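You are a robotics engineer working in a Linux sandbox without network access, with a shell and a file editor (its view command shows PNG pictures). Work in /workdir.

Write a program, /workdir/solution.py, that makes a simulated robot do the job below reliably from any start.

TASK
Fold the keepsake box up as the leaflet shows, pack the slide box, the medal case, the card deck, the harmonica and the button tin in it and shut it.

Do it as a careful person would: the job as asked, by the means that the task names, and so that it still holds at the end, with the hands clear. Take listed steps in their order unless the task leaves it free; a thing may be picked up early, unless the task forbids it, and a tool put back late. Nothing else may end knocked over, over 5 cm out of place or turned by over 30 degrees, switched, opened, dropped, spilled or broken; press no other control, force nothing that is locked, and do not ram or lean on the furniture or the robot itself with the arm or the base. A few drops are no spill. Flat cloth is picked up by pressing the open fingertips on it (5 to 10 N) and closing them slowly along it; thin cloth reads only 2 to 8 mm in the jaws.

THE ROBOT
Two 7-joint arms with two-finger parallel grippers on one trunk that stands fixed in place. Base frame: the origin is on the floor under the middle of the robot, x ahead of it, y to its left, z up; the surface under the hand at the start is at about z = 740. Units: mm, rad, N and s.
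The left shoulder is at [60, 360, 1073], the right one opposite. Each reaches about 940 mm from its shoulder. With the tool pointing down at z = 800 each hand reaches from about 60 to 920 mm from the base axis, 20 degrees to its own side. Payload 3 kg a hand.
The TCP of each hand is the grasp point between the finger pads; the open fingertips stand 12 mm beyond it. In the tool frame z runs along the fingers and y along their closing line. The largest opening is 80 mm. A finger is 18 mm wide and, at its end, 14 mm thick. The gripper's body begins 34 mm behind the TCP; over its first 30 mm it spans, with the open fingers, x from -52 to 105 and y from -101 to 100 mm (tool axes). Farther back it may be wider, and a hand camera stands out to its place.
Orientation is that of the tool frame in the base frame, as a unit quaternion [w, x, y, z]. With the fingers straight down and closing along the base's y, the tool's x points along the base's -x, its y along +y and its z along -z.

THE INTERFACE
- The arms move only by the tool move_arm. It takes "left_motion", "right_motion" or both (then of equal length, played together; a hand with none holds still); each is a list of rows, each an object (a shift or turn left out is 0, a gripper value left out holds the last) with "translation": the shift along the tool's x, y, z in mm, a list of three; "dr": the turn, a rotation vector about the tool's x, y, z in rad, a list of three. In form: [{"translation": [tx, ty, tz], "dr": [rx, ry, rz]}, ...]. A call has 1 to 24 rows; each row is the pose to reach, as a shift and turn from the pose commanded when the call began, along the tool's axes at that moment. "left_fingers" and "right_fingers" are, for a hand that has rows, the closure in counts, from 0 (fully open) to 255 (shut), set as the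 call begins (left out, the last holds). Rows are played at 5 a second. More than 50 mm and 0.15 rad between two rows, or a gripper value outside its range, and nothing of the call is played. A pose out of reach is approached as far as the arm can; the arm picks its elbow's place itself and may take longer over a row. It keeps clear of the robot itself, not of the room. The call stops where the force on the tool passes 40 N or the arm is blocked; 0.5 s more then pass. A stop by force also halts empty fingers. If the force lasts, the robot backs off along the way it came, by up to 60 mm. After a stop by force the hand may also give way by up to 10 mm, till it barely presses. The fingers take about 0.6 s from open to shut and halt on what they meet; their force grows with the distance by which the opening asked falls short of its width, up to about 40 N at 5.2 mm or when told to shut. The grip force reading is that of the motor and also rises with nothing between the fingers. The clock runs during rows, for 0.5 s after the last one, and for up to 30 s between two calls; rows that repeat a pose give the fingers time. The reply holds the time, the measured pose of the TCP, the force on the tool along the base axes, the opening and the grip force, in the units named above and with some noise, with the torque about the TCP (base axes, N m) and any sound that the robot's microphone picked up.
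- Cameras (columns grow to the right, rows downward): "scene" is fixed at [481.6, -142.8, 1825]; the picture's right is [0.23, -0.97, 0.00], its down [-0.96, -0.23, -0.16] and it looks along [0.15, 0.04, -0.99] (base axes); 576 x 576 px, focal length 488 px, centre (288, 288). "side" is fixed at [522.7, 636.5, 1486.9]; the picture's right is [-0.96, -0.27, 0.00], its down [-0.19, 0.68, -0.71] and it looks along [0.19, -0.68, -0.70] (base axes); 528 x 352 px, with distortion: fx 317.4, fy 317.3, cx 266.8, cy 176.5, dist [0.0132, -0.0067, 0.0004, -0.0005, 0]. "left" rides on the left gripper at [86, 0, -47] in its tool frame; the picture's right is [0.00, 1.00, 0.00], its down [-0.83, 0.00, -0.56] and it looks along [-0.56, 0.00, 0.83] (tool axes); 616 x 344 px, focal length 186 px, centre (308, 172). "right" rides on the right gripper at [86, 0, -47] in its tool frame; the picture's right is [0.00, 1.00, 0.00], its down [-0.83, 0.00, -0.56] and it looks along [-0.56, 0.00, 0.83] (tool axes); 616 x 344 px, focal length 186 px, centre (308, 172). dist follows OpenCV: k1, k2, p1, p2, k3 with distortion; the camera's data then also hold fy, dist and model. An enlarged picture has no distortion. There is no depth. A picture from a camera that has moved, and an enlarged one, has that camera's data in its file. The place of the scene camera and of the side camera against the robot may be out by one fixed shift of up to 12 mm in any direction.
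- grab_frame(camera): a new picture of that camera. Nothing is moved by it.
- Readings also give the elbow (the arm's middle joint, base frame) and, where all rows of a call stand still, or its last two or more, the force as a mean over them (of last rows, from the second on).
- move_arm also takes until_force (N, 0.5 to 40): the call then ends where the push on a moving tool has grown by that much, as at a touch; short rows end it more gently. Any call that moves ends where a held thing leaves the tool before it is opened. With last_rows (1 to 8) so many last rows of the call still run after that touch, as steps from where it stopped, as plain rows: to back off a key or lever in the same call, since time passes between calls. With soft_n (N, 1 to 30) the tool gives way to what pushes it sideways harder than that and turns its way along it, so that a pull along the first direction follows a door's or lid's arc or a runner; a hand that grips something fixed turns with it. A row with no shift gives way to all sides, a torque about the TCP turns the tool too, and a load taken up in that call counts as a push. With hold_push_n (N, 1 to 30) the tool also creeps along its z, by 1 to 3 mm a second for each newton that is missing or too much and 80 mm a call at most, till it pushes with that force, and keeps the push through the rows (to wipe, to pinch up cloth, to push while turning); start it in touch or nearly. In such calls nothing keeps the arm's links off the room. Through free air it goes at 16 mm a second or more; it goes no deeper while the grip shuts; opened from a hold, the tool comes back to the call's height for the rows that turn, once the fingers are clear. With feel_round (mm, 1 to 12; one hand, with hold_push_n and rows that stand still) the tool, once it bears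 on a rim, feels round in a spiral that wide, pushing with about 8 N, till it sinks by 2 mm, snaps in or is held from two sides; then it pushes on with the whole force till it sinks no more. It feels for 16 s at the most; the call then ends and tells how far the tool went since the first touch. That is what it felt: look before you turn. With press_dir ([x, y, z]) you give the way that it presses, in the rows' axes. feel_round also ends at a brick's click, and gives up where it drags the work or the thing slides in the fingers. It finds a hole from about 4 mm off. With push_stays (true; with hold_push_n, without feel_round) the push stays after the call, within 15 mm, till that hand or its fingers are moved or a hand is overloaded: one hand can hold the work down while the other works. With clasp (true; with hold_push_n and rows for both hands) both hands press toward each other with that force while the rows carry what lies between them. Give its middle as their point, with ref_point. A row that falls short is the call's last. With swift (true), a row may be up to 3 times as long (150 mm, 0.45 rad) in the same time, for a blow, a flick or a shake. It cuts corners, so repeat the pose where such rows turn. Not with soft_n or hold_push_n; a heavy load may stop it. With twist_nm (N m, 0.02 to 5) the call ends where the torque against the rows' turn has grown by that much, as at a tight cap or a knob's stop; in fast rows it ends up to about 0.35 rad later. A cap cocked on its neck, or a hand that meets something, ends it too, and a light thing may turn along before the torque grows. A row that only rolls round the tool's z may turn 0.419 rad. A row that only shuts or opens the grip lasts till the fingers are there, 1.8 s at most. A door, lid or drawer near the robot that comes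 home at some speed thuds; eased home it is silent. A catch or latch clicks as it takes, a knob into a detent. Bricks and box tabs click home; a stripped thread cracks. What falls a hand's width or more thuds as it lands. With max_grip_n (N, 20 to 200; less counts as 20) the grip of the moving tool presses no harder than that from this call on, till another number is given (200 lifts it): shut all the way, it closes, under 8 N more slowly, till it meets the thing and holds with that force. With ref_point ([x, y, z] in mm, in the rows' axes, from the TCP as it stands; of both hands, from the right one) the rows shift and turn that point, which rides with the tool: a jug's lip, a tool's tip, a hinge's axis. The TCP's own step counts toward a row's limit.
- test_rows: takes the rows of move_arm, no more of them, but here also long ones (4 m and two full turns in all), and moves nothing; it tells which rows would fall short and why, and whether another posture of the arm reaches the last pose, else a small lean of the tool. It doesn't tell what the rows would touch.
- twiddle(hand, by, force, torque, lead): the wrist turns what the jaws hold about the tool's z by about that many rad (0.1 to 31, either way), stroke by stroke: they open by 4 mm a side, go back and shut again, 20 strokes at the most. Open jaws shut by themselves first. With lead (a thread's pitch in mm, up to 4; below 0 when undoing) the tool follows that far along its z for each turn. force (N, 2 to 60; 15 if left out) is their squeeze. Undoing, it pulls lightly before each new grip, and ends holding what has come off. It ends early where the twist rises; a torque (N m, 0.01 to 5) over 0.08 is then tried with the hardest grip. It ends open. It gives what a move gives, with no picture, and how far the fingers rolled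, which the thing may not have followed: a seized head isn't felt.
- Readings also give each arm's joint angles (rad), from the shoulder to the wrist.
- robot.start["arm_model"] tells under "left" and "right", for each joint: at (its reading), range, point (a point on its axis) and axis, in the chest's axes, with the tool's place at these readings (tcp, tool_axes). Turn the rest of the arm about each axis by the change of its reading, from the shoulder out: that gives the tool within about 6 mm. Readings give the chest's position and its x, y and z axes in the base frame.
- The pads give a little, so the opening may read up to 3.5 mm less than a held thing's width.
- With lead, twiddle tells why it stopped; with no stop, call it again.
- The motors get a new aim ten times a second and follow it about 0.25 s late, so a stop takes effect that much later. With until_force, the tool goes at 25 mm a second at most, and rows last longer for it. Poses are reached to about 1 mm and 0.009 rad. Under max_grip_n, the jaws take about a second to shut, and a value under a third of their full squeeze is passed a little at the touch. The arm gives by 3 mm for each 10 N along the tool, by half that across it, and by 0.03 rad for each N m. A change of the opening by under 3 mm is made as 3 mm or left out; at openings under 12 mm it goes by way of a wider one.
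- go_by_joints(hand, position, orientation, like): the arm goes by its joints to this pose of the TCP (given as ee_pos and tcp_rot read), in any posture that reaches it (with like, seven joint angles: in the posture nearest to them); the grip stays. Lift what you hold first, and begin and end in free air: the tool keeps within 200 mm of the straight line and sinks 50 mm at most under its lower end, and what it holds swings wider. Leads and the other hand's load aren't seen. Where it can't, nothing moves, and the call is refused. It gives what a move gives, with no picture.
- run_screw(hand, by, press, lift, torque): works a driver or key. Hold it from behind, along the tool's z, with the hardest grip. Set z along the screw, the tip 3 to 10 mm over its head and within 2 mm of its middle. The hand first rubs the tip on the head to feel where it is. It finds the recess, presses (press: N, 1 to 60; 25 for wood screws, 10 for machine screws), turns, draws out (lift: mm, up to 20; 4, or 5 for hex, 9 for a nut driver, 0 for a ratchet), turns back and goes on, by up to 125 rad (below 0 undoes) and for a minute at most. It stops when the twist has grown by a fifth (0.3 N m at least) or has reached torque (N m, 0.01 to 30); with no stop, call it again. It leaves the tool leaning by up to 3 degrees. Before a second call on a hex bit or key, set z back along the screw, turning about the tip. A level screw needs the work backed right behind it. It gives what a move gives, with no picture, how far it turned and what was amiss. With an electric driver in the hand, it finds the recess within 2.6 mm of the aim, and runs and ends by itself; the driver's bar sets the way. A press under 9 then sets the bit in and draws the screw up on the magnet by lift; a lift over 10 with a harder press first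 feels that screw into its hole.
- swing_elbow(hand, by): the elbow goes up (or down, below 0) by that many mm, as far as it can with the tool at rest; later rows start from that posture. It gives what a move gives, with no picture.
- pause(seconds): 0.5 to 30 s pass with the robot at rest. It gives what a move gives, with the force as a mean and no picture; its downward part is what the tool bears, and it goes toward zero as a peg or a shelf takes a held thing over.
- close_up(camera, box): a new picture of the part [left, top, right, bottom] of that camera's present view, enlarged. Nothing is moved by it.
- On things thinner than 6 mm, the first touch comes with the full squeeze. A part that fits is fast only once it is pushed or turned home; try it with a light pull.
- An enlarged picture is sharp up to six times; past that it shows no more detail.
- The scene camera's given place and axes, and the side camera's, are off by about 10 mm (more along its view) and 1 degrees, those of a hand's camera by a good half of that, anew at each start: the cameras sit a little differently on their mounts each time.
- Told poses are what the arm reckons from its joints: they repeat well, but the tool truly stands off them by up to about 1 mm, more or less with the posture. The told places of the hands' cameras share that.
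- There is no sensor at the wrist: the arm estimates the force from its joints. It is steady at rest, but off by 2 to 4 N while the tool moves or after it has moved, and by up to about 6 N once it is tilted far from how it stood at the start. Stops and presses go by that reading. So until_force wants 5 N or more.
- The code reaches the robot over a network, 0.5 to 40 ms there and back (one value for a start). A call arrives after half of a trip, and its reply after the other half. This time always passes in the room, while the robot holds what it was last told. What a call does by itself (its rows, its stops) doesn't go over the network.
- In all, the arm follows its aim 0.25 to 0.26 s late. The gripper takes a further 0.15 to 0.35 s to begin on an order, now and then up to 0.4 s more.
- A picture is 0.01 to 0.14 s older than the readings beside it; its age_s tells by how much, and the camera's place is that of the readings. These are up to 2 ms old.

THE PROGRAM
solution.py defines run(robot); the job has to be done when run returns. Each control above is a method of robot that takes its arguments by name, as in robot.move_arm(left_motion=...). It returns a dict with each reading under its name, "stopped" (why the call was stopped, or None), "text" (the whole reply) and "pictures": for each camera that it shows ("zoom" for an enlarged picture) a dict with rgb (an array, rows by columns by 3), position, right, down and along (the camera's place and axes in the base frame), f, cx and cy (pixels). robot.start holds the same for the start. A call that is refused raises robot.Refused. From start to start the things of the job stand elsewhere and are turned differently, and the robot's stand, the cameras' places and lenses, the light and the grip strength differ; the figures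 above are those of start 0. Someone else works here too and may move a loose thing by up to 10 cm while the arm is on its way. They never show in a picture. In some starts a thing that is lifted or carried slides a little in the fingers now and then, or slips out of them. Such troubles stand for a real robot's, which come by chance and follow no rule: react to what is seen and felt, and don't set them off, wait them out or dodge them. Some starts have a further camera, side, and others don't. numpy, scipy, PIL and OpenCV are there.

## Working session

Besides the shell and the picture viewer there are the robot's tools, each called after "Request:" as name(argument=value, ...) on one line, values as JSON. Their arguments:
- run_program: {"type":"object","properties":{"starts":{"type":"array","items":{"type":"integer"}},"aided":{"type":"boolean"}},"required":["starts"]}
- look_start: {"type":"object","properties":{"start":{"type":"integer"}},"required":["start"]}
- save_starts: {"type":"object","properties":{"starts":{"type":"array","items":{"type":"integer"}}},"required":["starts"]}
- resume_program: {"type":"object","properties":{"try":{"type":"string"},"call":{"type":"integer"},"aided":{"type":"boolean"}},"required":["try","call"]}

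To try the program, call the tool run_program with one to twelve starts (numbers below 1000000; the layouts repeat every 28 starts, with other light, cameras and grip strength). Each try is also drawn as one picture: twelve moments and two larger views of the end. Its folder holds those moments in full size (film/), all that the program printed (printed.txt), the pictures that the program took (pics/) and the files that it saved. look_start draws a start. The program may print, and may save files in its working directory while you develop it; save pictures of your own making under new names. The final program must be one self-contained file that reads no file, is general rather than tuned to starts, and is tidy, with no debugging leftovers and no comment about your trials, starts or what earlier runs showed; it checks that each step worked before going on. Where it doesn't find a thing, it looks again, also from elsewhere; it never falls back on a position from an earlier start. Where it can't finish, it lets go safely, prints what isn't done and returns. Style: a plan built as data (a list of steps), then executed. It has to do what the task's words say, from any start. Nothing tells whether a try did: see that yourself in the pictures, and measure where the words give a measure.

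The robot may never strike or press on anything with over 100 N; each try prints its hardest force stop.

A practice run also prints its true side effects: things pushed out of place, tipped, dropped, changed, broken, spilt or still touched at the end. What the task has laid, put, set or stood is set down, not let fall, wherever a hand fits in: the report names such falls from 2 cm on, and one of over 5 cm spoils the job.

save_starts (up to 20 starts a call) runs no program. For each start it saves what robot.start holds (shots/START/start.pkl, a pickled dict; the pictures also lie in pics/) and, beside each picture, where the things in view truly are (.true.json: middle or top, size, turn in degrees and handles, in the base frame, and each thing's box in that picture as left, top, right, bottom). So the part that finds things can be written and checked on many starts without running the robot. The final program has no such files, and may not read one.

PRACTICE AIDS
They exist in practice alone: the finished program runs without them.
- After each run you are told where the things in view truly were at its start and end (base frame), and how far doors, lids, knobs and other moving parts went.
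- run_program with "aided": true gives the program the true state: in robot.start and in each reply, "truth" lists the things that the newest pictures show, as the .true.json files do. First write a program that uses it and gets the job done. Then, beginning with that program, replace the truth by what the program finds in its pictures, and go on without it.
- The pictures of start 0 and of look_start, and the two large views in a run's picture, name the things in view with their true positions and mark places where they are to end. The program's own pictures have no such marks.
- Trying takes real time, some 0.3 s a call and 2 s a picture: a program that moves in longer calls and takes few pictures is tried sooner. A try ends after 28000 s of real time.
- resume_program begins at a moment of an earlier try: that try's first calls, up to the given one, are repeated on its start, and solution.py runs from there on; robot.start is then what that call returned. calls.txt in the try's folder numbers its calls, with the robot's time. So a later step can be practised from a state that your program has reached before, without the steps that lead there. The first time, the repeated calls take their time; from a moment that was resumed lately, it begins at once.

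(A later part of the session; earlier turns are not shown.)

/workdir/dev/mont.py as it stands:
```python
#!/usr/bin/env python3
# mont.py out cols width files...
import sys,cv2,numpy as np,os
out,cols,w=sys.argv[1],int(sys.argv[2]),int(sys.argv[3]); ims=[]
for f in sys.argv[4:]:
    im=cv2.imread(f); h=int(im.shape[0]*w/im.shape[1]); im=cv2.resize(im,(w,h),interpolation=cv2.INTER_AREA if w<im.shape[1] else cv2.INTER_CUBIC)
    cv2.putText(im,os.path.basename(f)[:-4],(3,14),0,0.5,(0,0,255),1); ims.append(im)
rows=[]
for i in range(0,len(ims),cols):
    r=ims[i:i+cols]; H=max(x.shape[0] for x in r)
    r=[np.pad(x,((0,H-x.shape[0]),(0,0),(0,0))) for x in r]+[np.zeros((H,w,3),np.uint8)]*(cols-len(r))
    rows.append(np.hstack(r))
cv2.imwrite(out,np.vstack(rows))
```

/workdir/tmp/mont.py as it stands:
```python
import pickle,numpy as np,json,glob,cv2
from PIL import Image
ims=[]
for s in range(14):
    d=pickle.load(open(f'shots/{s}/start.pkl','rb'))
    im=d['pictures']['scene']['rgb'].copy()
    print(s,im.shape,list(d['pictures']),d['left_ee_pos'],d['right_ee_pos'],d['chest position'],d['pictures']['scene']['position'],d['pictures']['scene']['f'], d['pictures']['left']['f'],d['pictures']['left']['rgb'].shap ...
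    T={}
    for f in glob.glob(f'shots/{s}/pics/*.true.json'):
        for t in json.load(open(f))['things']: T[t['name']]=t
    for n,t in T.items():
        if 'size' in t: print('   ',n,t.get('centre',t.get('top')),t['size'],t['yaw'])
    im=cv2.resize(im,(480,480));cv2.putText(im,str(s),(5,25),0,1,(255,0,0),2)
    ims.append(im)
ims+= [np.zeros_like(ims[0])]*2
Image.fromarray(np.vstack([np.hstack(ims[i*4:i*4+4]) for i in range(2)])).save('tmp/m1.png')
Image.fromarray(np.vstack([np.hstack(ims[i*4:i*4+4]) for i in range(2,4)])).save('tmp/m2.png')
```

```bash
cd /workdir && ls dev runs | head -100
```

```text
dev:
b.sh
e1.py
e10.py
e11.py
e12.py
e2.py
e3.py
e4.py
e5.py
e6.py
e7.py
e8.py
e9.py
fold.py
kin.py
last.sh
lib.py
mont.py

runs:
002_start0
004_start0
005_start0
006_start0
007_start0
008_start0
009_start0
010_start5
011_start5
012_start5
013_start5
014_start5
015_start5
016_start5
017_start5
018_start10
019_start10
020_start10
021_start10
022_start10
023_start10
024_start10
025_start10
026_start10
027_start10
028_start10
029_start10
030_start10
031_start10
032_start10
033_start10
034_start10
035_start10
036_start10
036_start5
037_start10
038_start10
039_start10
040_start10
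041_start10
042_start10
043_start10
044_start10
045_start10
```

```bash
cd /workdir && cat dev/lib.py && cat dev/fold.py && cat dev/e10.py dev/e11.py dev/b.sh
```

```text
import numpy as np, time
from scipy.spatial.transform import Rotation as Rot
np.set_printoptions(precision=1,suppress=True,linewidth=160)
def rz(a): return Rot.from_euler('z',a,degrees=True).as_matrix()
def rv(axis,a): 
    axis=np.array(axis,float); return Rot.from_rotvec(axis/np.linalg.norm(axis)*np.radians(a)).as_matrix()
DOWN=np.diag([-1.,1.,-1.])
def quat2R(q): return Rot.from_quat([q[1],q[2],q[3],q[0]]).as_matrix()
def R2quat(R):
    q=Rot.from_matrix(R).as_quat(); return [float(q[3]),float(q[0]),float(q[1]),float(q[2])]
HANDS=('left','right')
class Bot:
    def __init__(s,robot):
        s.r=robot; s.last=robot.start; s.cmd={}; s.truth={}; s.n=0
        s.take(robot.start)
        for h in HANDS: s.cmd[h]=s.pose(h)
    def take(s,r):
        if 'left_ee_pos' in r: s.last=r
        for t in r.get('truth',[]) or []: s.truth[t['name']]=t
        s.fresh={t['name']:t for t in r.get('truth',[]) or []}
        return r
    def call(s,name,**kw):
        s.n+=1
        return s.take(getattr(s.r,name)(**kw))
    def pose(s,h): return np.array(s.last[h+'_ee_pos'],float),quat2R(s.last[h+'_tcp_rot'])
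    def force(s,h): return np.array(s.last[h+'_contact_force'],float)
    def gap(s,h): return s.last[h+'_finger_gap']
    def interp(s,paths,step,astep):
        hs=list(paths); cur={h:s.cmd[h] for h in hs}; out={h:[] for h in hs}
        for k in range(len(paths[hs[0]])):
            n=1
            for h in hs:
                p,R=paths[h][k]
                n=max(n,int(np.ceil(np.linalg.norm(p-cur[h][0])/step-1e-6)),int(np.ceil(Rot.from_matrix(cur[h][1].T@R).magnitude()/astep-1e-6)))
            for h in hs:
                p,R=paths[h][k]; p0,R0=cur[h]; w=Rot.from_matrix(R0.T@R).as_rotvec()
                for i in range(1,n+1): out[h].append((p0+(p-p0)*i/n,R0@Rot.from_rotvec(w*i/n).as_matrix()))
                cur[h]=(np.array(p,float),R)
        return out
    def rows(s,h,poses):
        p0,R0=s.cmd[h]
        return [{'translation':[float(v) for v in R0.T@(p-p0)],'dr':[float(v) for v in Rot.from_matrix(R0.T@R).as_rotvec()]} for p,R in poses]
    def move(s,paths,grip=None,step=45,astep=0.14,**kw):
        paths={h:[(np.array(p,float),R) for p,R in v] for h,v in paths.items()}
        P=s.interp(paths,step,astep); N=len(next(iter(P.values())))
        for i in range(0,N,20):
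            a=dict(kw)
            for h in P:
                a[h+'_motion']=s.rows(h,P[h][i:i+20])
                if grip and h in grip: a[h+'_fingers']=int(round(255*(1-grip[h]/80)))
            r=s.call('move_arm',**a)
            if 'hold_push_n' in kw and not r['stopped']:
                for h in P: s.cmd[h]=P[h][i:i+20][-1]
            elif r['stopped'] or 'soft_n' in kw:
                for h in P: s.cmd[h]=s.pose(h)
                if r['stopped']:
                    (print('  [stop]',r['stopped'][:110]) if 'until_force' not in kw else 0); return r
            else:
                for h in P:
                    s.cmd[h]=P[h][i:i+20][-1]
                    if np.linalg.norm(s.cmd[h][0]-s.pose(h)[0])>9:
                        print('  [short]',h,s.pose(h)[0]-s.cmd[h][0],[k+':'+str(v) for k,v in r.items() if k not in s.r.start and 'allow' not in k]); s.cmd[h]=s.pose(h)
        return r
    def rise(s,h,d,gap=None,R=None,**kw):
        p,R0=s.cmd[h]; P=s.interp({h:[(p+np.array(d,float),R0 if R is None else R)]},45,0.14)[h]
        a={h+'_motion':s.rows(h,P+P[-1:])}
        if gap is not None: a[h+'_fingers']=int(round(255*(1-gap/80)))
        r=s.call('move_arm',**a,**kw); s.cmd[h]=s.pose(h)
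        if r['stopped']: print('  [stop]',r['stopped'][:110])
        return r
    def go(s,h,p,R=None,gap=None,**kw):
        return s.move({h:[(p,s.cmd[h][1] if R is None else R)]},None if gap is None else {h:gap},**kw)
    def st(s,tag,h):
        p,R=s.pose(h)
        print(f'#{s.n} {tag} {h} p',p,'err',p-s.cmd[h][0],'F',s.force(h),'gap',s.gap(h),'t',s.last['time_s'])
    def angles(s):
        return {n[13:]:t['now'] for n,t in s.fresh.items() if 'now' in t}
class Box:
    def __init__(s,b):
        t=b.truth['keepsake box']; s.c=np.array([t['centre'][0],t['centre'][1],740.]); s.yaw=t['yaw']; s.R=rz(s.yaw)
    def P(s,x,y,z): return s.c+s.R@np.array([x,y,z],float)
    def loc(s,p): return s.R.T@(np.array(p)-s.c)
    def O(s,a): return s.R@rz(a)@DOWN
def tcp(tip,R): return np.array(tip,float)-12*R[:,2]
def snap(b,cam='side',box=None):
    r=b.call('grab_frame',camera=cam) if box is None else b.call('close_up',camera=cam,box=box)
    t=b.fresh.get('keepsake box',{})
    print(f'#{b.n} snap',t.get('centre'),t.get('yaw'),t.get('tilt'),{k:v for k,v in b.angles().items() if abs(v)>0.4})
    return r
def zoom(b,cam,p,half):
    c=b.r.start['pictures'][cam]; d=np.array(p)-c['position']; z=d@c['along']
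    u=c['cx']+c['f']*(d@c['right'])/z; v=c['cy']+c['f']*(d@c['down'])/z; H,W=c['rgb'].shape[:2]
    w=half*c['f']/z; h=w*H/W
    return snap(b,cam,[int(max(0,u-w)),int(max(0,v-h)),int(min(W,u+w)),int(min(H,v+h))])
def ang(b):
    t=b.fresh.get('keepsake box',{})
    return ' '.join(f'{v:.0f}' for v in list(t.get('centre',[]))+[t.get('yaw',0),t.get('tilt',0)])+' | '+' '.join(f"{k.replace('left ','L').replace('right ','R').replace(' ','')}={v:.0f}" for k,v in b.angles().items() if abs(v)>0.4)
def line(b,tag,h):
    p,R=b.pose(h); print(f'#{b.n} {tag} F',b.force(h),ang(b))
def press(b,h,n=20):
    R=b.cmd[h][1]
    r=b.move({h:[b.cmd[h]]*6},hold_push_n=n,push_stays=True,press_dir=[float(v) for v in R.T@np.array([0,0,-1.])])
    b.st('press',h)
class Hinge:
    def __init__(s,B,o,udir,sign):
        s.o=B.P(o[0],o[1],0); s.u=B.R@np.array([udir[0],udir[1],0.]); s.sign=sign
        y=s.u*sign; z=np.array([0,0,-1.]); s.R0=np.array([np.cross(y,z),y,z]).T
        s.ax=np.cross(s.u,[0,0,1.])
    def R(s,h): return rv(s.ax,h)@s.R0
    def corner(s,g): return np.array([0,-s.sign*(g/2+13.5),11.7])
    def pose(s,D,g,h,z=3):
        R=s.R(h)
        return s.o-s.u*D+np.array([0,0,z])-R@s.corner(g),R
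SH={'left':np.array([60,360,1073.]),'right':np.array([60,-360,1073.])}
def vd(b,h,k=0.15):
    d=SH[h]-b.cmd[h][0]; d[2]=0; d=k*d/np.linalg.norm(d)+[0,0,-1.]
    return [float(v) for v in b.cmd[h][1].T@d/np.linalg.norm(d)]
def rep(b,tag,h):
    print(f'#{b.n} {tag} z{b.pose(h)[0][2]-740:.1f} F',np.round(b.force(h)).astype(int),'T',np.round(b.last[h+'_wrist_torque'],1).tolist(),f'g{b.gap(h):.1f} gf{b.last[h+"_finger_force"]:.0f}',ang(b))
def hp(b,h,poses,n=22,gap=None,**kw):
    return b.move({h:poses},None if gap is None else {h:gap},hold_push_n=n,press_dir=vd(b,h),**kw)
class Fail(Exception): pass
def rel(b,h,poses,gap=None,**kw):
    a={h+'_motion':b.rows(h,poses)}
    if gap is not None: a[h+'_fingers']=int(round(255*(1-min(80,max(0,gap))/80)))
    r=b.call('move_arm',**a,**kw); b.cmd[h]=poses[-1]
    if r['stopped']: b.cmd[h]=b.pose(h); print('stop',r['stopped'][:60]); raise Fail()
    return r
def rot2(h): h=np.radians(h); return np.array([[np.cos(h),-np.sin(h)],[np.sin(h),np.cos(h)]])
def hook_step(a,L,D,hmax):
    """gap and tilt that hold the flap at angle a"""
    e=np.array([np.cos(np.radians(a)),np.sin(np.radians(a))]); n=np.array([e[1],-e[0]])
    o=np.array([D,-1.5])+1.5*n
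    q=o+(L-6)*e
    w=np.sqrt(q@q-17.5**2); h=np.degrees(np.arctan2(q[1],q[0])-np.arctan2(17.5,w))
    if h>hmax or a>90:
        h=hmax; M=rot2(h); s=17.5 if a<90+h else 0
        w=(o@n-s*(M[:,1]@n))/(M[:,0]@n)
    return float(np.clip(w-13.5,0,80)),h+1.0
PARTS={'left side':((-101.6,0),(-1,0),51.4),'right side':((101.6,0),(1,0),51.4),
 'left lid wing':((-97,272),(-1,0),40),'right lid wing':((97,272),(1,0),40),'lid flap':((0,360.5),(0,1),42.5),'inner wall':((20,-161),(0,-1),51)}
class Fold:
    def __init__(s,b,h,name,cam):
        s.b=b;s.h=h;s.name=name;s.o,s.ud,s.L=PARTS[name]; s.cam=cam; s.locate()
    def locate(s):
        B=Box(s.b); H=Hinge(B,s.o,s.ud,1)
        s.H=H if H.R0[:,0]@s.cam>0 else Hinge(B,s.o,s.ud,-1)
    def a(s): return s.b.truth['keepsake box '+s.name]['now']+(s.b.truth['keepsake box wall top']['now'] if s.name=='inner wall' else 0)
    def rep(s,tag):
        b=s.b;t=b.truth['keepsake box']
        print(f'#{b.n} {tag} a={s.a():.0f} F',np.round(b.force(s.h)).astype(int),f'g{b.gap(s.h):.1f}/{b.last[s.h+"_finger_force"]:.0f}',[int(v) for v in t['centre'][:2]],int(t['yaw']))
    def chk(s,r):
        if r['stopped']: s.rep('STOP');raise Fail()
    def seat(s,D,g,t,P):
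        b,h,H=s.b,s.h,s.H
        b.move({h:[H.pose(D,g,t,14),H.pose(D,g,t,4)]},{h:g}); s.chk(hp(b,h,[b.cmd[h]]*6,n=P))
    def step(s,D,g,t,P,**kw):
        b,h=s.b,s.h
        s.chk(b.move({h:[s.H.pose(D,g,t,4)]},{h:g},astep=0.025,hold_push_n=P,press_dir=vd(b,h),**kw))
    def off(s):
        b,h=s.b,s.h
        g=b.gap(h); t=s.t; p,R=b.cmd[h]; q=p+R@s.H.corner(g)
        t2=t*0.7; R2=s.H.R(t2); g2=min(80,g+10)
        b.rise(h,q-R2@s.H.corner(g2)-p+[0,0,19],gap=g2,R=R2);s.rep('free');s.locate()
    def u(s): return s.b.force(s.h)@s.H.u
    def P(s): return s.b.force(s.h)[2]
    def T(s): return np.array(s.b.last[s.h+'_wrist_torque'])@s.H.ax
    def gf(s): return s.b.last[s.h+'_finger_force']
    def tl(s): return np.degrees(np.arcsin(s.b.pose(s.h)[1][:,2]@s.H.u))
    def turn(s,t,n,gap=None,du=0,up=0,hold=0,**kw):
        b,h,H=s.b,s.h,s.H
        p,R=b.cmd[h]; c=H.corner(b.gap(h)); t0=s.t; s.t=t
        rows=[(p+R@c-H.u*du*x+[0,0,up*x]-H.R(t0+(t-t0)*x)@c,H.R(t0+(t-t0)*x)) for x in np.arange(1,n+1)/n]
        return rel(b,h,rows+rows[-1:]*hold,gap,**kw)
    def note(s,tag,full=False):
        s.log.append(f'{tag}:a{s.a():.0f} g{s.b.gap(s.h):.1f}/{s.gf():.0f} u{s.u():.0f} z{s.P():.0f}'+(f' T{s.T():.1f} {s.tl():.1f} c{s.t:.1f}' if full else ''))
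    def fix(s,P,U): return dict(du=float(np.clip(0.2*(U-s.u()),-1,2)),up=float(max(-1.5,0.25*(s.P()-P))))
    def lift(s,P=28):
        b,h,H=s.b,s.h,s.H; a0=s.a(); flat=a0<2.5
        e=s.L*np.cos(np.radians(a0))+0.5; D=min(93.5-e-5,50)
        w=D-13.5+e; s.t=-1.6; s.log=[]
        try:
            s.seat(D,min(80,w+5),s.t,6)
            s.turn(s.t,2,gap=w-2,du=1,hold=2)
            s.turn(s.t,3,up=0.27*(s.P()-P+2),hold=1)
            du=3-s.u(); dT=-0.2-s.T()
            s.turn(s.t+np.clip(-1.7*dT-0.085*du,-1.5,1.5),3,hold=1,**s.fix(P,3))
            g=b.gap(h)-8/b.k
            s.turn(s.t,4,gap=g); s.note('s')
            s.turn(0.5,3,**s.fix(P+2,6))
            s.turn(2.5,3,**s.fix(P+1,7));s.note('t')
            g=b.gap(h)-(20 if flat else 15)/b.k
            s.turn(s.t,4,gap=g); s.note('s')
            for t in (((8,12,16,19,22) if s.name=='inner wall' else (8,11,14)) if flat else (8,13,18,22,26,30)):
                if s.gf()<(13 if flat else 9 if t<20 else 10): g-=3
                s.turn(t,max(2,int((t-s.t)/1.5+1)),gap=g,**s.fix(P-(0 if flat else 3),7 if flat else 4)); s.note(t)
                if s.gf()<1.5 and t<18: break
            b.call('pause',seconds=2 if flat else 4)
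            s.turn(s.t,3,gap=max(b.gap(h),g+3))
        except Fail: s.note('STOP')
        print(s.name,' |'.join(s.log))
        b.rise(h,[0,0,10]); b.rise(h,[0,0,15],gap=80); s.locate(); print('  rest',s.a(),b.truth['keepsake box']['centre'])
    def hook(s,D,amax,hmax,dwell=5,P=15):
        b,h,H=s.b,s.h,s.H; a0=s.a()
        g,t=hook_step(a0,s.L,D,hmax); t=max(t-3,-1)
        log=[]
        try:
            s.seat(D,min(80,g+10),t,10)
            n=int(np.ceil((amax-a0)/10))
            for a in a0+(amax-a0)*np.arange(1,n+1)/n:
                g,t=hook_step(a,s.L,D,hmax); s.step(D,g,t,P); log.append(f'{a:.0f}:{s.a():.0f}/{s.gf():.0f}')
            b.call('pause',seconds=dwell)
            for k in (0.85,0.7,0.55):
                g,t2=hook_step(amax*k,s.L,D,hmax); s.step(D,min(80,g+3),t,P)
        except Fail: log.append('STOP')
        print('  hook',' '.join(log))
        b.rise(h,[0,0,14]);b.rise(h,[0,0,40],gap=80);s.locate(); print('  rest',s.a(),b.truth['keepsake box']['centre'])
    def fold(s,target):
        b,h=s.b,s.h
        for k in range(8):
            a=s.a()
            if a>target-3: return
            b.move({h:[s.H.pose(42,80,0,70)]},{h:80})
            if s.L*np.sin(np.radians(a))<19.5: s.lift()
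            elif a<60: s.hook(41 if s.L>50 else 44,125,30,dwell=3)
            else: s.hook(s.L+8,target/0.587,22)

def hold(b,h,B,x,y,cam,P=25,lean=0,gap=0):
    R=B.R@rv([1,0,0],lean)@rz(cam-180)@DOWN
    p=tcp(B.P(x,y,3),R)
    b.move({h:[(p+[0,0,110],R)]},{h:gap}); b.move({h:[(p+[0,0,12],R),(p+[0,0,2],R)]})
    hp(b,h,[b.cmd[h]]*8,n=P,push_stays=True)
def ear(b,h,B,sx,sy,emax,cam,r=38,zt=33):
    name=('left ' if sx<0 else 'right ')+('front' if sy<0 else 'back')+' ear'
    wall=b.truth['keepsake box '+('left' if sx<0 else 'right')+' side']['now']
    x0=101.6+42*np.cos(np.radians(wall))
    R=B.R@rz(cam-180)@DOWN
    def pose(e,g,out=0):
        e=np.radians(e); d=np.array([np.sin(e),-np.cos(e)]); n=np.array([np.cos(e),np.sin(e)])
        c=r*d-(1.5+out)*n-np.array([6.75*np.clip(n[0]*5,-1,1),8.75*np.clip(n[1]*5,-1,1)])
        X=c[0]-6.75-g/2
        return tcp(B.P(sx*(x0-X),sy*(103.2-c[1]),zt),R),R
    p,_=pose(-8,60,8)
    b.move({h:[(p+[0,0,70],R)]},{h:60}); b.call('grab_frame',camera=h); b.go(h,p); log=[]
    A=lambda:f"{b.truth['keepsake box '+name]['now']:.0f}/{b.truth['keepsake box '+name.split()[0]+' side']['now']:.0f}"
    for es in ((0,15,30,45),(60,75,90),(100,110,120)):
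        b.move({h:[pose(e,60) for e in es]},step=8); log.append(A())
    for e in np.linspace(120,emax,4)[1:]:
        g=r*np.sin(np.radians(e))+3
        b.move({h:[pose(e,g)]*3},{h:g}); log.append(A()+f' g{b.gap(h):.0f}/{b.last[h+"_finger_force"]:.0f}')
    b.call('pause',seconds=4)
    b.move({h:[pose(110,60),pose(90,60),pose(70,60)]},{h:60},step=8)
    b.rise(h,[0,0,60]); print(name,log,'rest',A(),b.truth['keepsake box']['centre'],b.truth['keepsake box']['yaw'])

def fr(b):
    T=b.truth; f=lambda n:T['keepsake box '+n]['now']
    return f"{f('front wall'):.0f}/{f('wall top'):.0f}+{f('inner wall'):.0f}"
def front1(b,h,B,lam=45):
    R=B.R@rv([1,0,0],lam)@rz(-90)@DOWN; c=np.array([8.75,0,11.7])
    def pose(r,a): a=np.radians(a); return B.P(0,-106.5-r*np.cos(a),1.5+r*np.sin(a))-R@c,R
    p,_=pose(122,6.3)
    b.move({h:[(p+[0,0,100],R)]},{h:0}); b.go(h,p+[0,0,15]); b.call('grab_frame',camera=h); b.go(h,p); log=[]
    for w in ((95,8.3),(78,13),(68,22),(65,35),(65,50),(65,62),(65,74),(65,84)):
        b.move({h:[pose(*w)]},step=6); log.append(f'{w[1]}:{fr(b)} F{b.force(h)[1]:.0f},{b.force(h)[2]:.0f} t{b.truth["keepsake box"]["tilt"]}')
    b.call('pause',seconds=4)
    b.move({h:[pose(65,70),pose(65,50),pose(68,35),pose(85,35)]},step=8)
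    print(log,'rest',fr(b),b.truth['keepsake box']['centre'])
def roll_pose(B,th,phi,r,lam,gmax=52,back=1.5,g=None):
    e=lambda a:np.array([-np.cos(np.radians(a)),np.sin(np.radians(a))])
    ab=th+phi; C=np.array([0,1.5])+51.1*e(th)+6.5*e(th+phi*(0.15+0.35*phi/180))+r*e(ab)+1.5*e(ab-90)
    if ab<180-lam: C=C+13.5*e(ab)-13.5*e(180-lam)
    if g is None: g=min(gmax,(C[0]+back)/np.cos(np.radians(lam))) if phi>70 else gmax
    R=B.R@rv([1,0,0],lam)@DOWN
    return (B.P(0,-106.5+C[0],C[1])-R@np.array([0,g/2,11.7]),R),g
def front2(b,h,B):
    (p,R),g=roll_pose(B,25,28,30,32)
    b.move({h:[(p+[0,-20,50],R)]},{h:g}); b.call('grab_frame',camera='left'); b.go(h,p); b.call('grab_frame',camera=h)
    T=b.truth; f=lambda n:T['keepsake box '+n]['now']
    for w in ((50,28,30,32),(70,30,30,32),(86,33,30,32),(88,48,29,32),(88,62,28.5,32),(89,76,28,32),(89,90,28,32),(89,105,28,24),(89,120,28,16),(90,135,29,9),(90,150,31,3),(90,162,32,0),(90,172,33,0),(90,180,33,0)):
        q,g=roll_pose(B,*w)
        r=b.move({h:[q]},{h:g},step=5,astep=0.06)
        print(w[:2],fr(b),np.round(b.force(h)).astype(int),f'g{b.gap(h)}/{b.last[h+"_finger_force"]:.0f}',T['keepsake box']['centre'][1:],f"s{f('left side'):.0f},{f('right side'):.0f} e{f('left front ear'):.0f},{f('right front ear'):.0f}",[k+str(b.last[k]) for k in b.last if k not in b.r.start and 'allow' not in k and 'still' not in k])
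        if r['stopped']: return
    q,g=roll_pose(B,90,180,33,0,g=9.5); b.move({h:[q]*5},{h:0});print(fr(b),b.gap(h),b.last['text'][-200:])
def run(robot):
    b=Bot(robot); b.k=2.5; h='right'
    b.rise(h,[0,0,60]); b.go(h,[550,-330,930],DOWN); b.call('grab_frame',camera='scene')
    F=Fold(b,h,'inner wall',[-1,0,0])
    b.move({h:[F.H.pose(38,80,0,110)]},{h:80}); b.call('grab_frame',camera=h);F.locate()
    for k in range(4):
        if F.a()>17: break
        b.move({h:[F.H.pose(42,80,0,70)]},{h:80}); F.lift()
    b.rise(h,[0,0,80]); B=Box(b)
    hold(b,'right',B,0,-135,180)
    for sx in (1,-1): ear(b,'left',B,sx,1,157,90)
    b.go('left',B.P(0,260,160)); b.rise('right',[0,0,110]); b.call('grab_frame',camera='scene'); B=Box(b)
    hold(b,'left',B,0,220,90)
    for sx in (1,-1): ear(b,'right',B,sx,-1,135,-90)
    b.go('right',B.P(0,-300,160)); b.rise('left',[0,0,110]); b.call('grab_frame',camera='scene'); B=Box(b); print('CALL',b.n)
    hold(b,'left',B,0,85,90,P=28)
    front1(b,'right',B); print('CALL',b.n); snap(b,'side')
def run(robot):
    b=Bot(robot); b.k=2.5; h='right'
    b.call('grab_frame',camera='scene'); B=Box(b)
    hold(b,'left',B,0,85,90,P=28)
    front1(b,'right',B); print('CALL',b.n)
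    b.rise(h,[0,-40,70])
    front2(b,h,B); snap(b,'right')
#!/bin/bash
cd /workdir/dev; cat lib.py "$@" > ../solution.py; python3 -m py_compile ../solution.py
```

```bash
cd /workdir && cat dev/e12.py; ls runs/045_start10 runs/045_start10/pics runs/045_start10/film; cat runs/045_start10/printed.txt; ls tmp start0 start0/pics
```

```text
def run(robot):
    b=Bot(robot); B=Box(b)
    b.move({'left':[([480,420,950],DOWN)],'right':[([500,-420,950],DOWN)]},{'left':80,'right':80})
    for h,x,y,cam in (('right',-90,-150,-90),('right',0,-150,-90),('left',-90,150,90),('left',-70,330,90)):
        R=B.R@rz(cam-180)@DOWN@rv([0,1,0],34)
        p=B.P(x,y,150)-R@np.array([86,0,-47])
        if h=='left' and y==150: b.go('right',[500,-420,950],DOWN)
        b.go(h,p,R); b.call('close_up',camera=h,box=[188,60,428,250])
runs/045_start10:
calls.txt
film
film.png
pics
printed.txt
solution.py

runs/045_start10/film:
00_442s.png
01_466s.png
02_491s.png
03_517s.png
04_546s.png
05_576s.png
06_607s.png
07_640s.png
08_652s.png
09_652s.png
10_688s.png
11_700s.png

runs/045_start10/pics:
461_scene.json
461_scene.png
462_scene.json
462_scene.png
469_right.json
469_right.png
483_left.json
483_left.png
485_right.json
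485_right.png
497_right.json
497_right.png
['8.3:0/1+26 F-1,5 t0', '13:5/4+33 F-1,0 t0', '22:15/5+35 F-2,-2 t0', '35:29/5+35 F-3,-2 t0', '50:45/5+34 F-4,-1 t0', '62:57/5+33 F-3,-1 t0', '74:68/5+33 F-2,0 t0', '84:79/5+32 F-1,2 t0'] rest 42/1+27 [644.0, -2.0, 741.0]
CALL 19
(50, 28) 50/1+27 [ 0  0 -1] g51.6/0 [-2.0, 741.0] s80,80 e79,81 []
(70, 30) 68/3+30 [ 1  0 -1] g51.6/0 [-2.0, 741.0] s80,80 e84,84 []
(86, 33) 83/5+34 [-1 -1 -1] g51.3/0 [-2.0, 741.0] s80,80 e88,88 []
(88, 48) 86/8+43 [ 1 -1  3] g51.8/0 [-2.0, 741.0] s80,80 e89,89 []
(88, 62) 88/11+50 [2 0 3] g52.1/1 [-2.0, 741.0] s80,80 e89,89 []
(89, 76) 93/13+52 [-1 -4  4] g35.1/0 [-2.0, 741.0] s79,80 e108,106 []
(89, 90) 93/15+66 [ 0 -1  4] g38.6/1 [-2.0, 741.0] s79,80 e109,107 []
(89, 105) 94/14+74 [-3 -1 12] g35.9/2 [-2.0, 741.0] s79,80 e109,106 []
  [short] right [ 0.3  0.9 13.3] ['left_still pressing with:28']
(89, 120) 93/14+76 [-8  1 27] g33.2/3 [-2.0, 741.0] s79,80 e109,107 []
  [stop] stopped in row 3 (right hand): the force on the tool passed its limit at 47 N (the readings are from after the
(90, 135) 92/12+77 [1 1 3] g34.3/2 [-1.0, 741.0] s79,80 e100,100 ['stopped in row 3 (right hand)the force on the tool passed its limit at 47 N (the readings are from after the stop); the commanded pose is now the measured one']
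#35 snap [646.0, -1.0, 741.0] -3.0 0 {'wall top': 11.9, 'inner wall': 76.5, 'front wall': 92.3, 'left back ear': 92.0, 'left front ear': 101.2, 'right back ear': 89.7, 'right front ear': 101.0, 'left side': 79.2, 'right side': 79.1}
start0:
pics

start0/pics:
000_left.json
000_left.png
000_right.json
000_right.png
000_scene.json
000_scene.png
000_side.json
000_side.png

tmp:
geo.py
m.png
m1.png
m2.png
mont.py
r2.py
rect.py
```

View /workdir/start0/pics/000_scene.png

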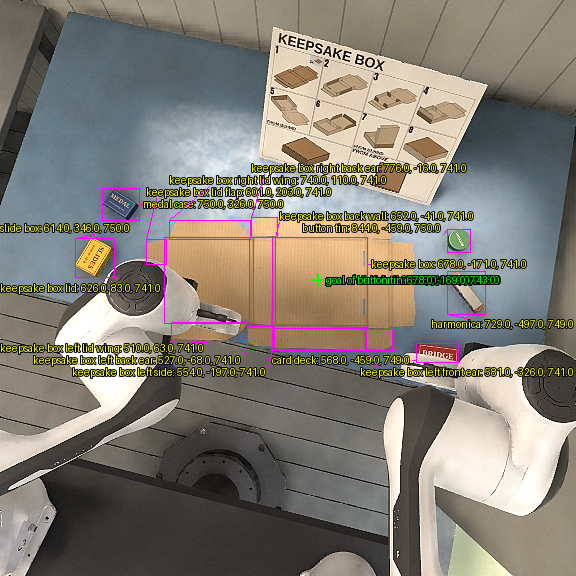

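```bash
cd /workdir && python3 dev/mont.py tmp/m.png 2 700 runs/045_start10/film/10_688s.png runs/045_start10/film/11_700s.png runs/045_start10/pics/497_right.png runs/045_start10/pics/485_right.png; tail -45 runs/045_start10/calls.txt | cut -c1-150; ls runs/0*/pics/*zoom* | head -30
```

```text
401 637.9 s move_arm
402 639.0 s move_arm
403 640.1 s move_arm
404 641.8 s move_arm
405 646.3 s pause
406 648.2 s move_arm
407 649.3 s move_arm
408 650.9 s move_arm
409 652.2 s move_arm
410 652.2 s grab_frame
411 652.2 s grab_frame
412 653.6 s move_arm
413 654.9 s move_arm
414 657.0 s move_arm
415 661.5 s move_arm
416 662.6 s move_arm
417 663.6 s move_arm
418 663.6 s grab_frame
419 664.3 s move_arm
420 665.8 s move_arm
421 667.1 s move_arm
422 668.3 s move_arm
423 669.4 s move_arm
424 670.5 s move_arm
425 671.6 s move_arm
426 672.8 s move_arm
427 673.7 s move_arm
428 678.2 s pause
429 680.9 s move_arm
430 682.0 s move_arm
431 685.0 s move_arm
432 685.0 s grab_frame
433 685.9 s move_arm
434 685.9 s grab_frame
435 688.2 s move_arm
436 690.4 s move_arm
437 692.1 s move_arm
438 693.2 s move_arm
439 694.3 s move_arm
440 695.4 s move_arm
441 696.9 s move_arm
442 698.0 s move_arm
443 699.1 s move_arm
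444 700.0 s move_arm
445 700.0 s grab_frame
runs/002_start0/pics/001_zoom.json
runs/002_start0/pics/001_zoom.png
runs/002_start0/pics/002_zoom.json
runs/002_start0/pics/002_zoom.png
runs/002_start0/pics/003_zoom.json
runs/002_start0/pics/003_zoom.png
runs/002_start0/pics/004_zoom.json
runs/002_start0/pics/004_zoom.png
runs/002_start0/pics/005_zoom.json
runs/002_start0/pics/005_zoom.png
runs/002_start0/pics/006_zoom.json
runs/002_start0/pics/006_zoom.png
runs/002_start0/pics/007_zoom.json
runs/002_start0/pics/007_zoom.png
runs/002_start0/pics/008_zoom.json
runs/002_start0/pics/008_zoom.png
runs/004_start0/pics/004_zoom.json
runs/004_start0/pics/004_zoom.png
runs/004_start0/pics/006_zoom.json
runs/004_start0/pics/006_zoom.png
runs/004_start0/pics/009_zoom.json
runs/004_start0/pics/009_zoom.png
runs/005_start0/pics/023_zoom.json
runs/005_start0/pics/023_zoom.png
runs/005_start0/pics/026_zoom.json
runs/005_start0/pics/026_zoom.png
runs/005_start0/pics/030_zoom.json
runs/005_start0/pics/030_zoom.png
runs/005_start0/pics/033_zoom.json
runs/005_start0/pics/033_zoom.png
```

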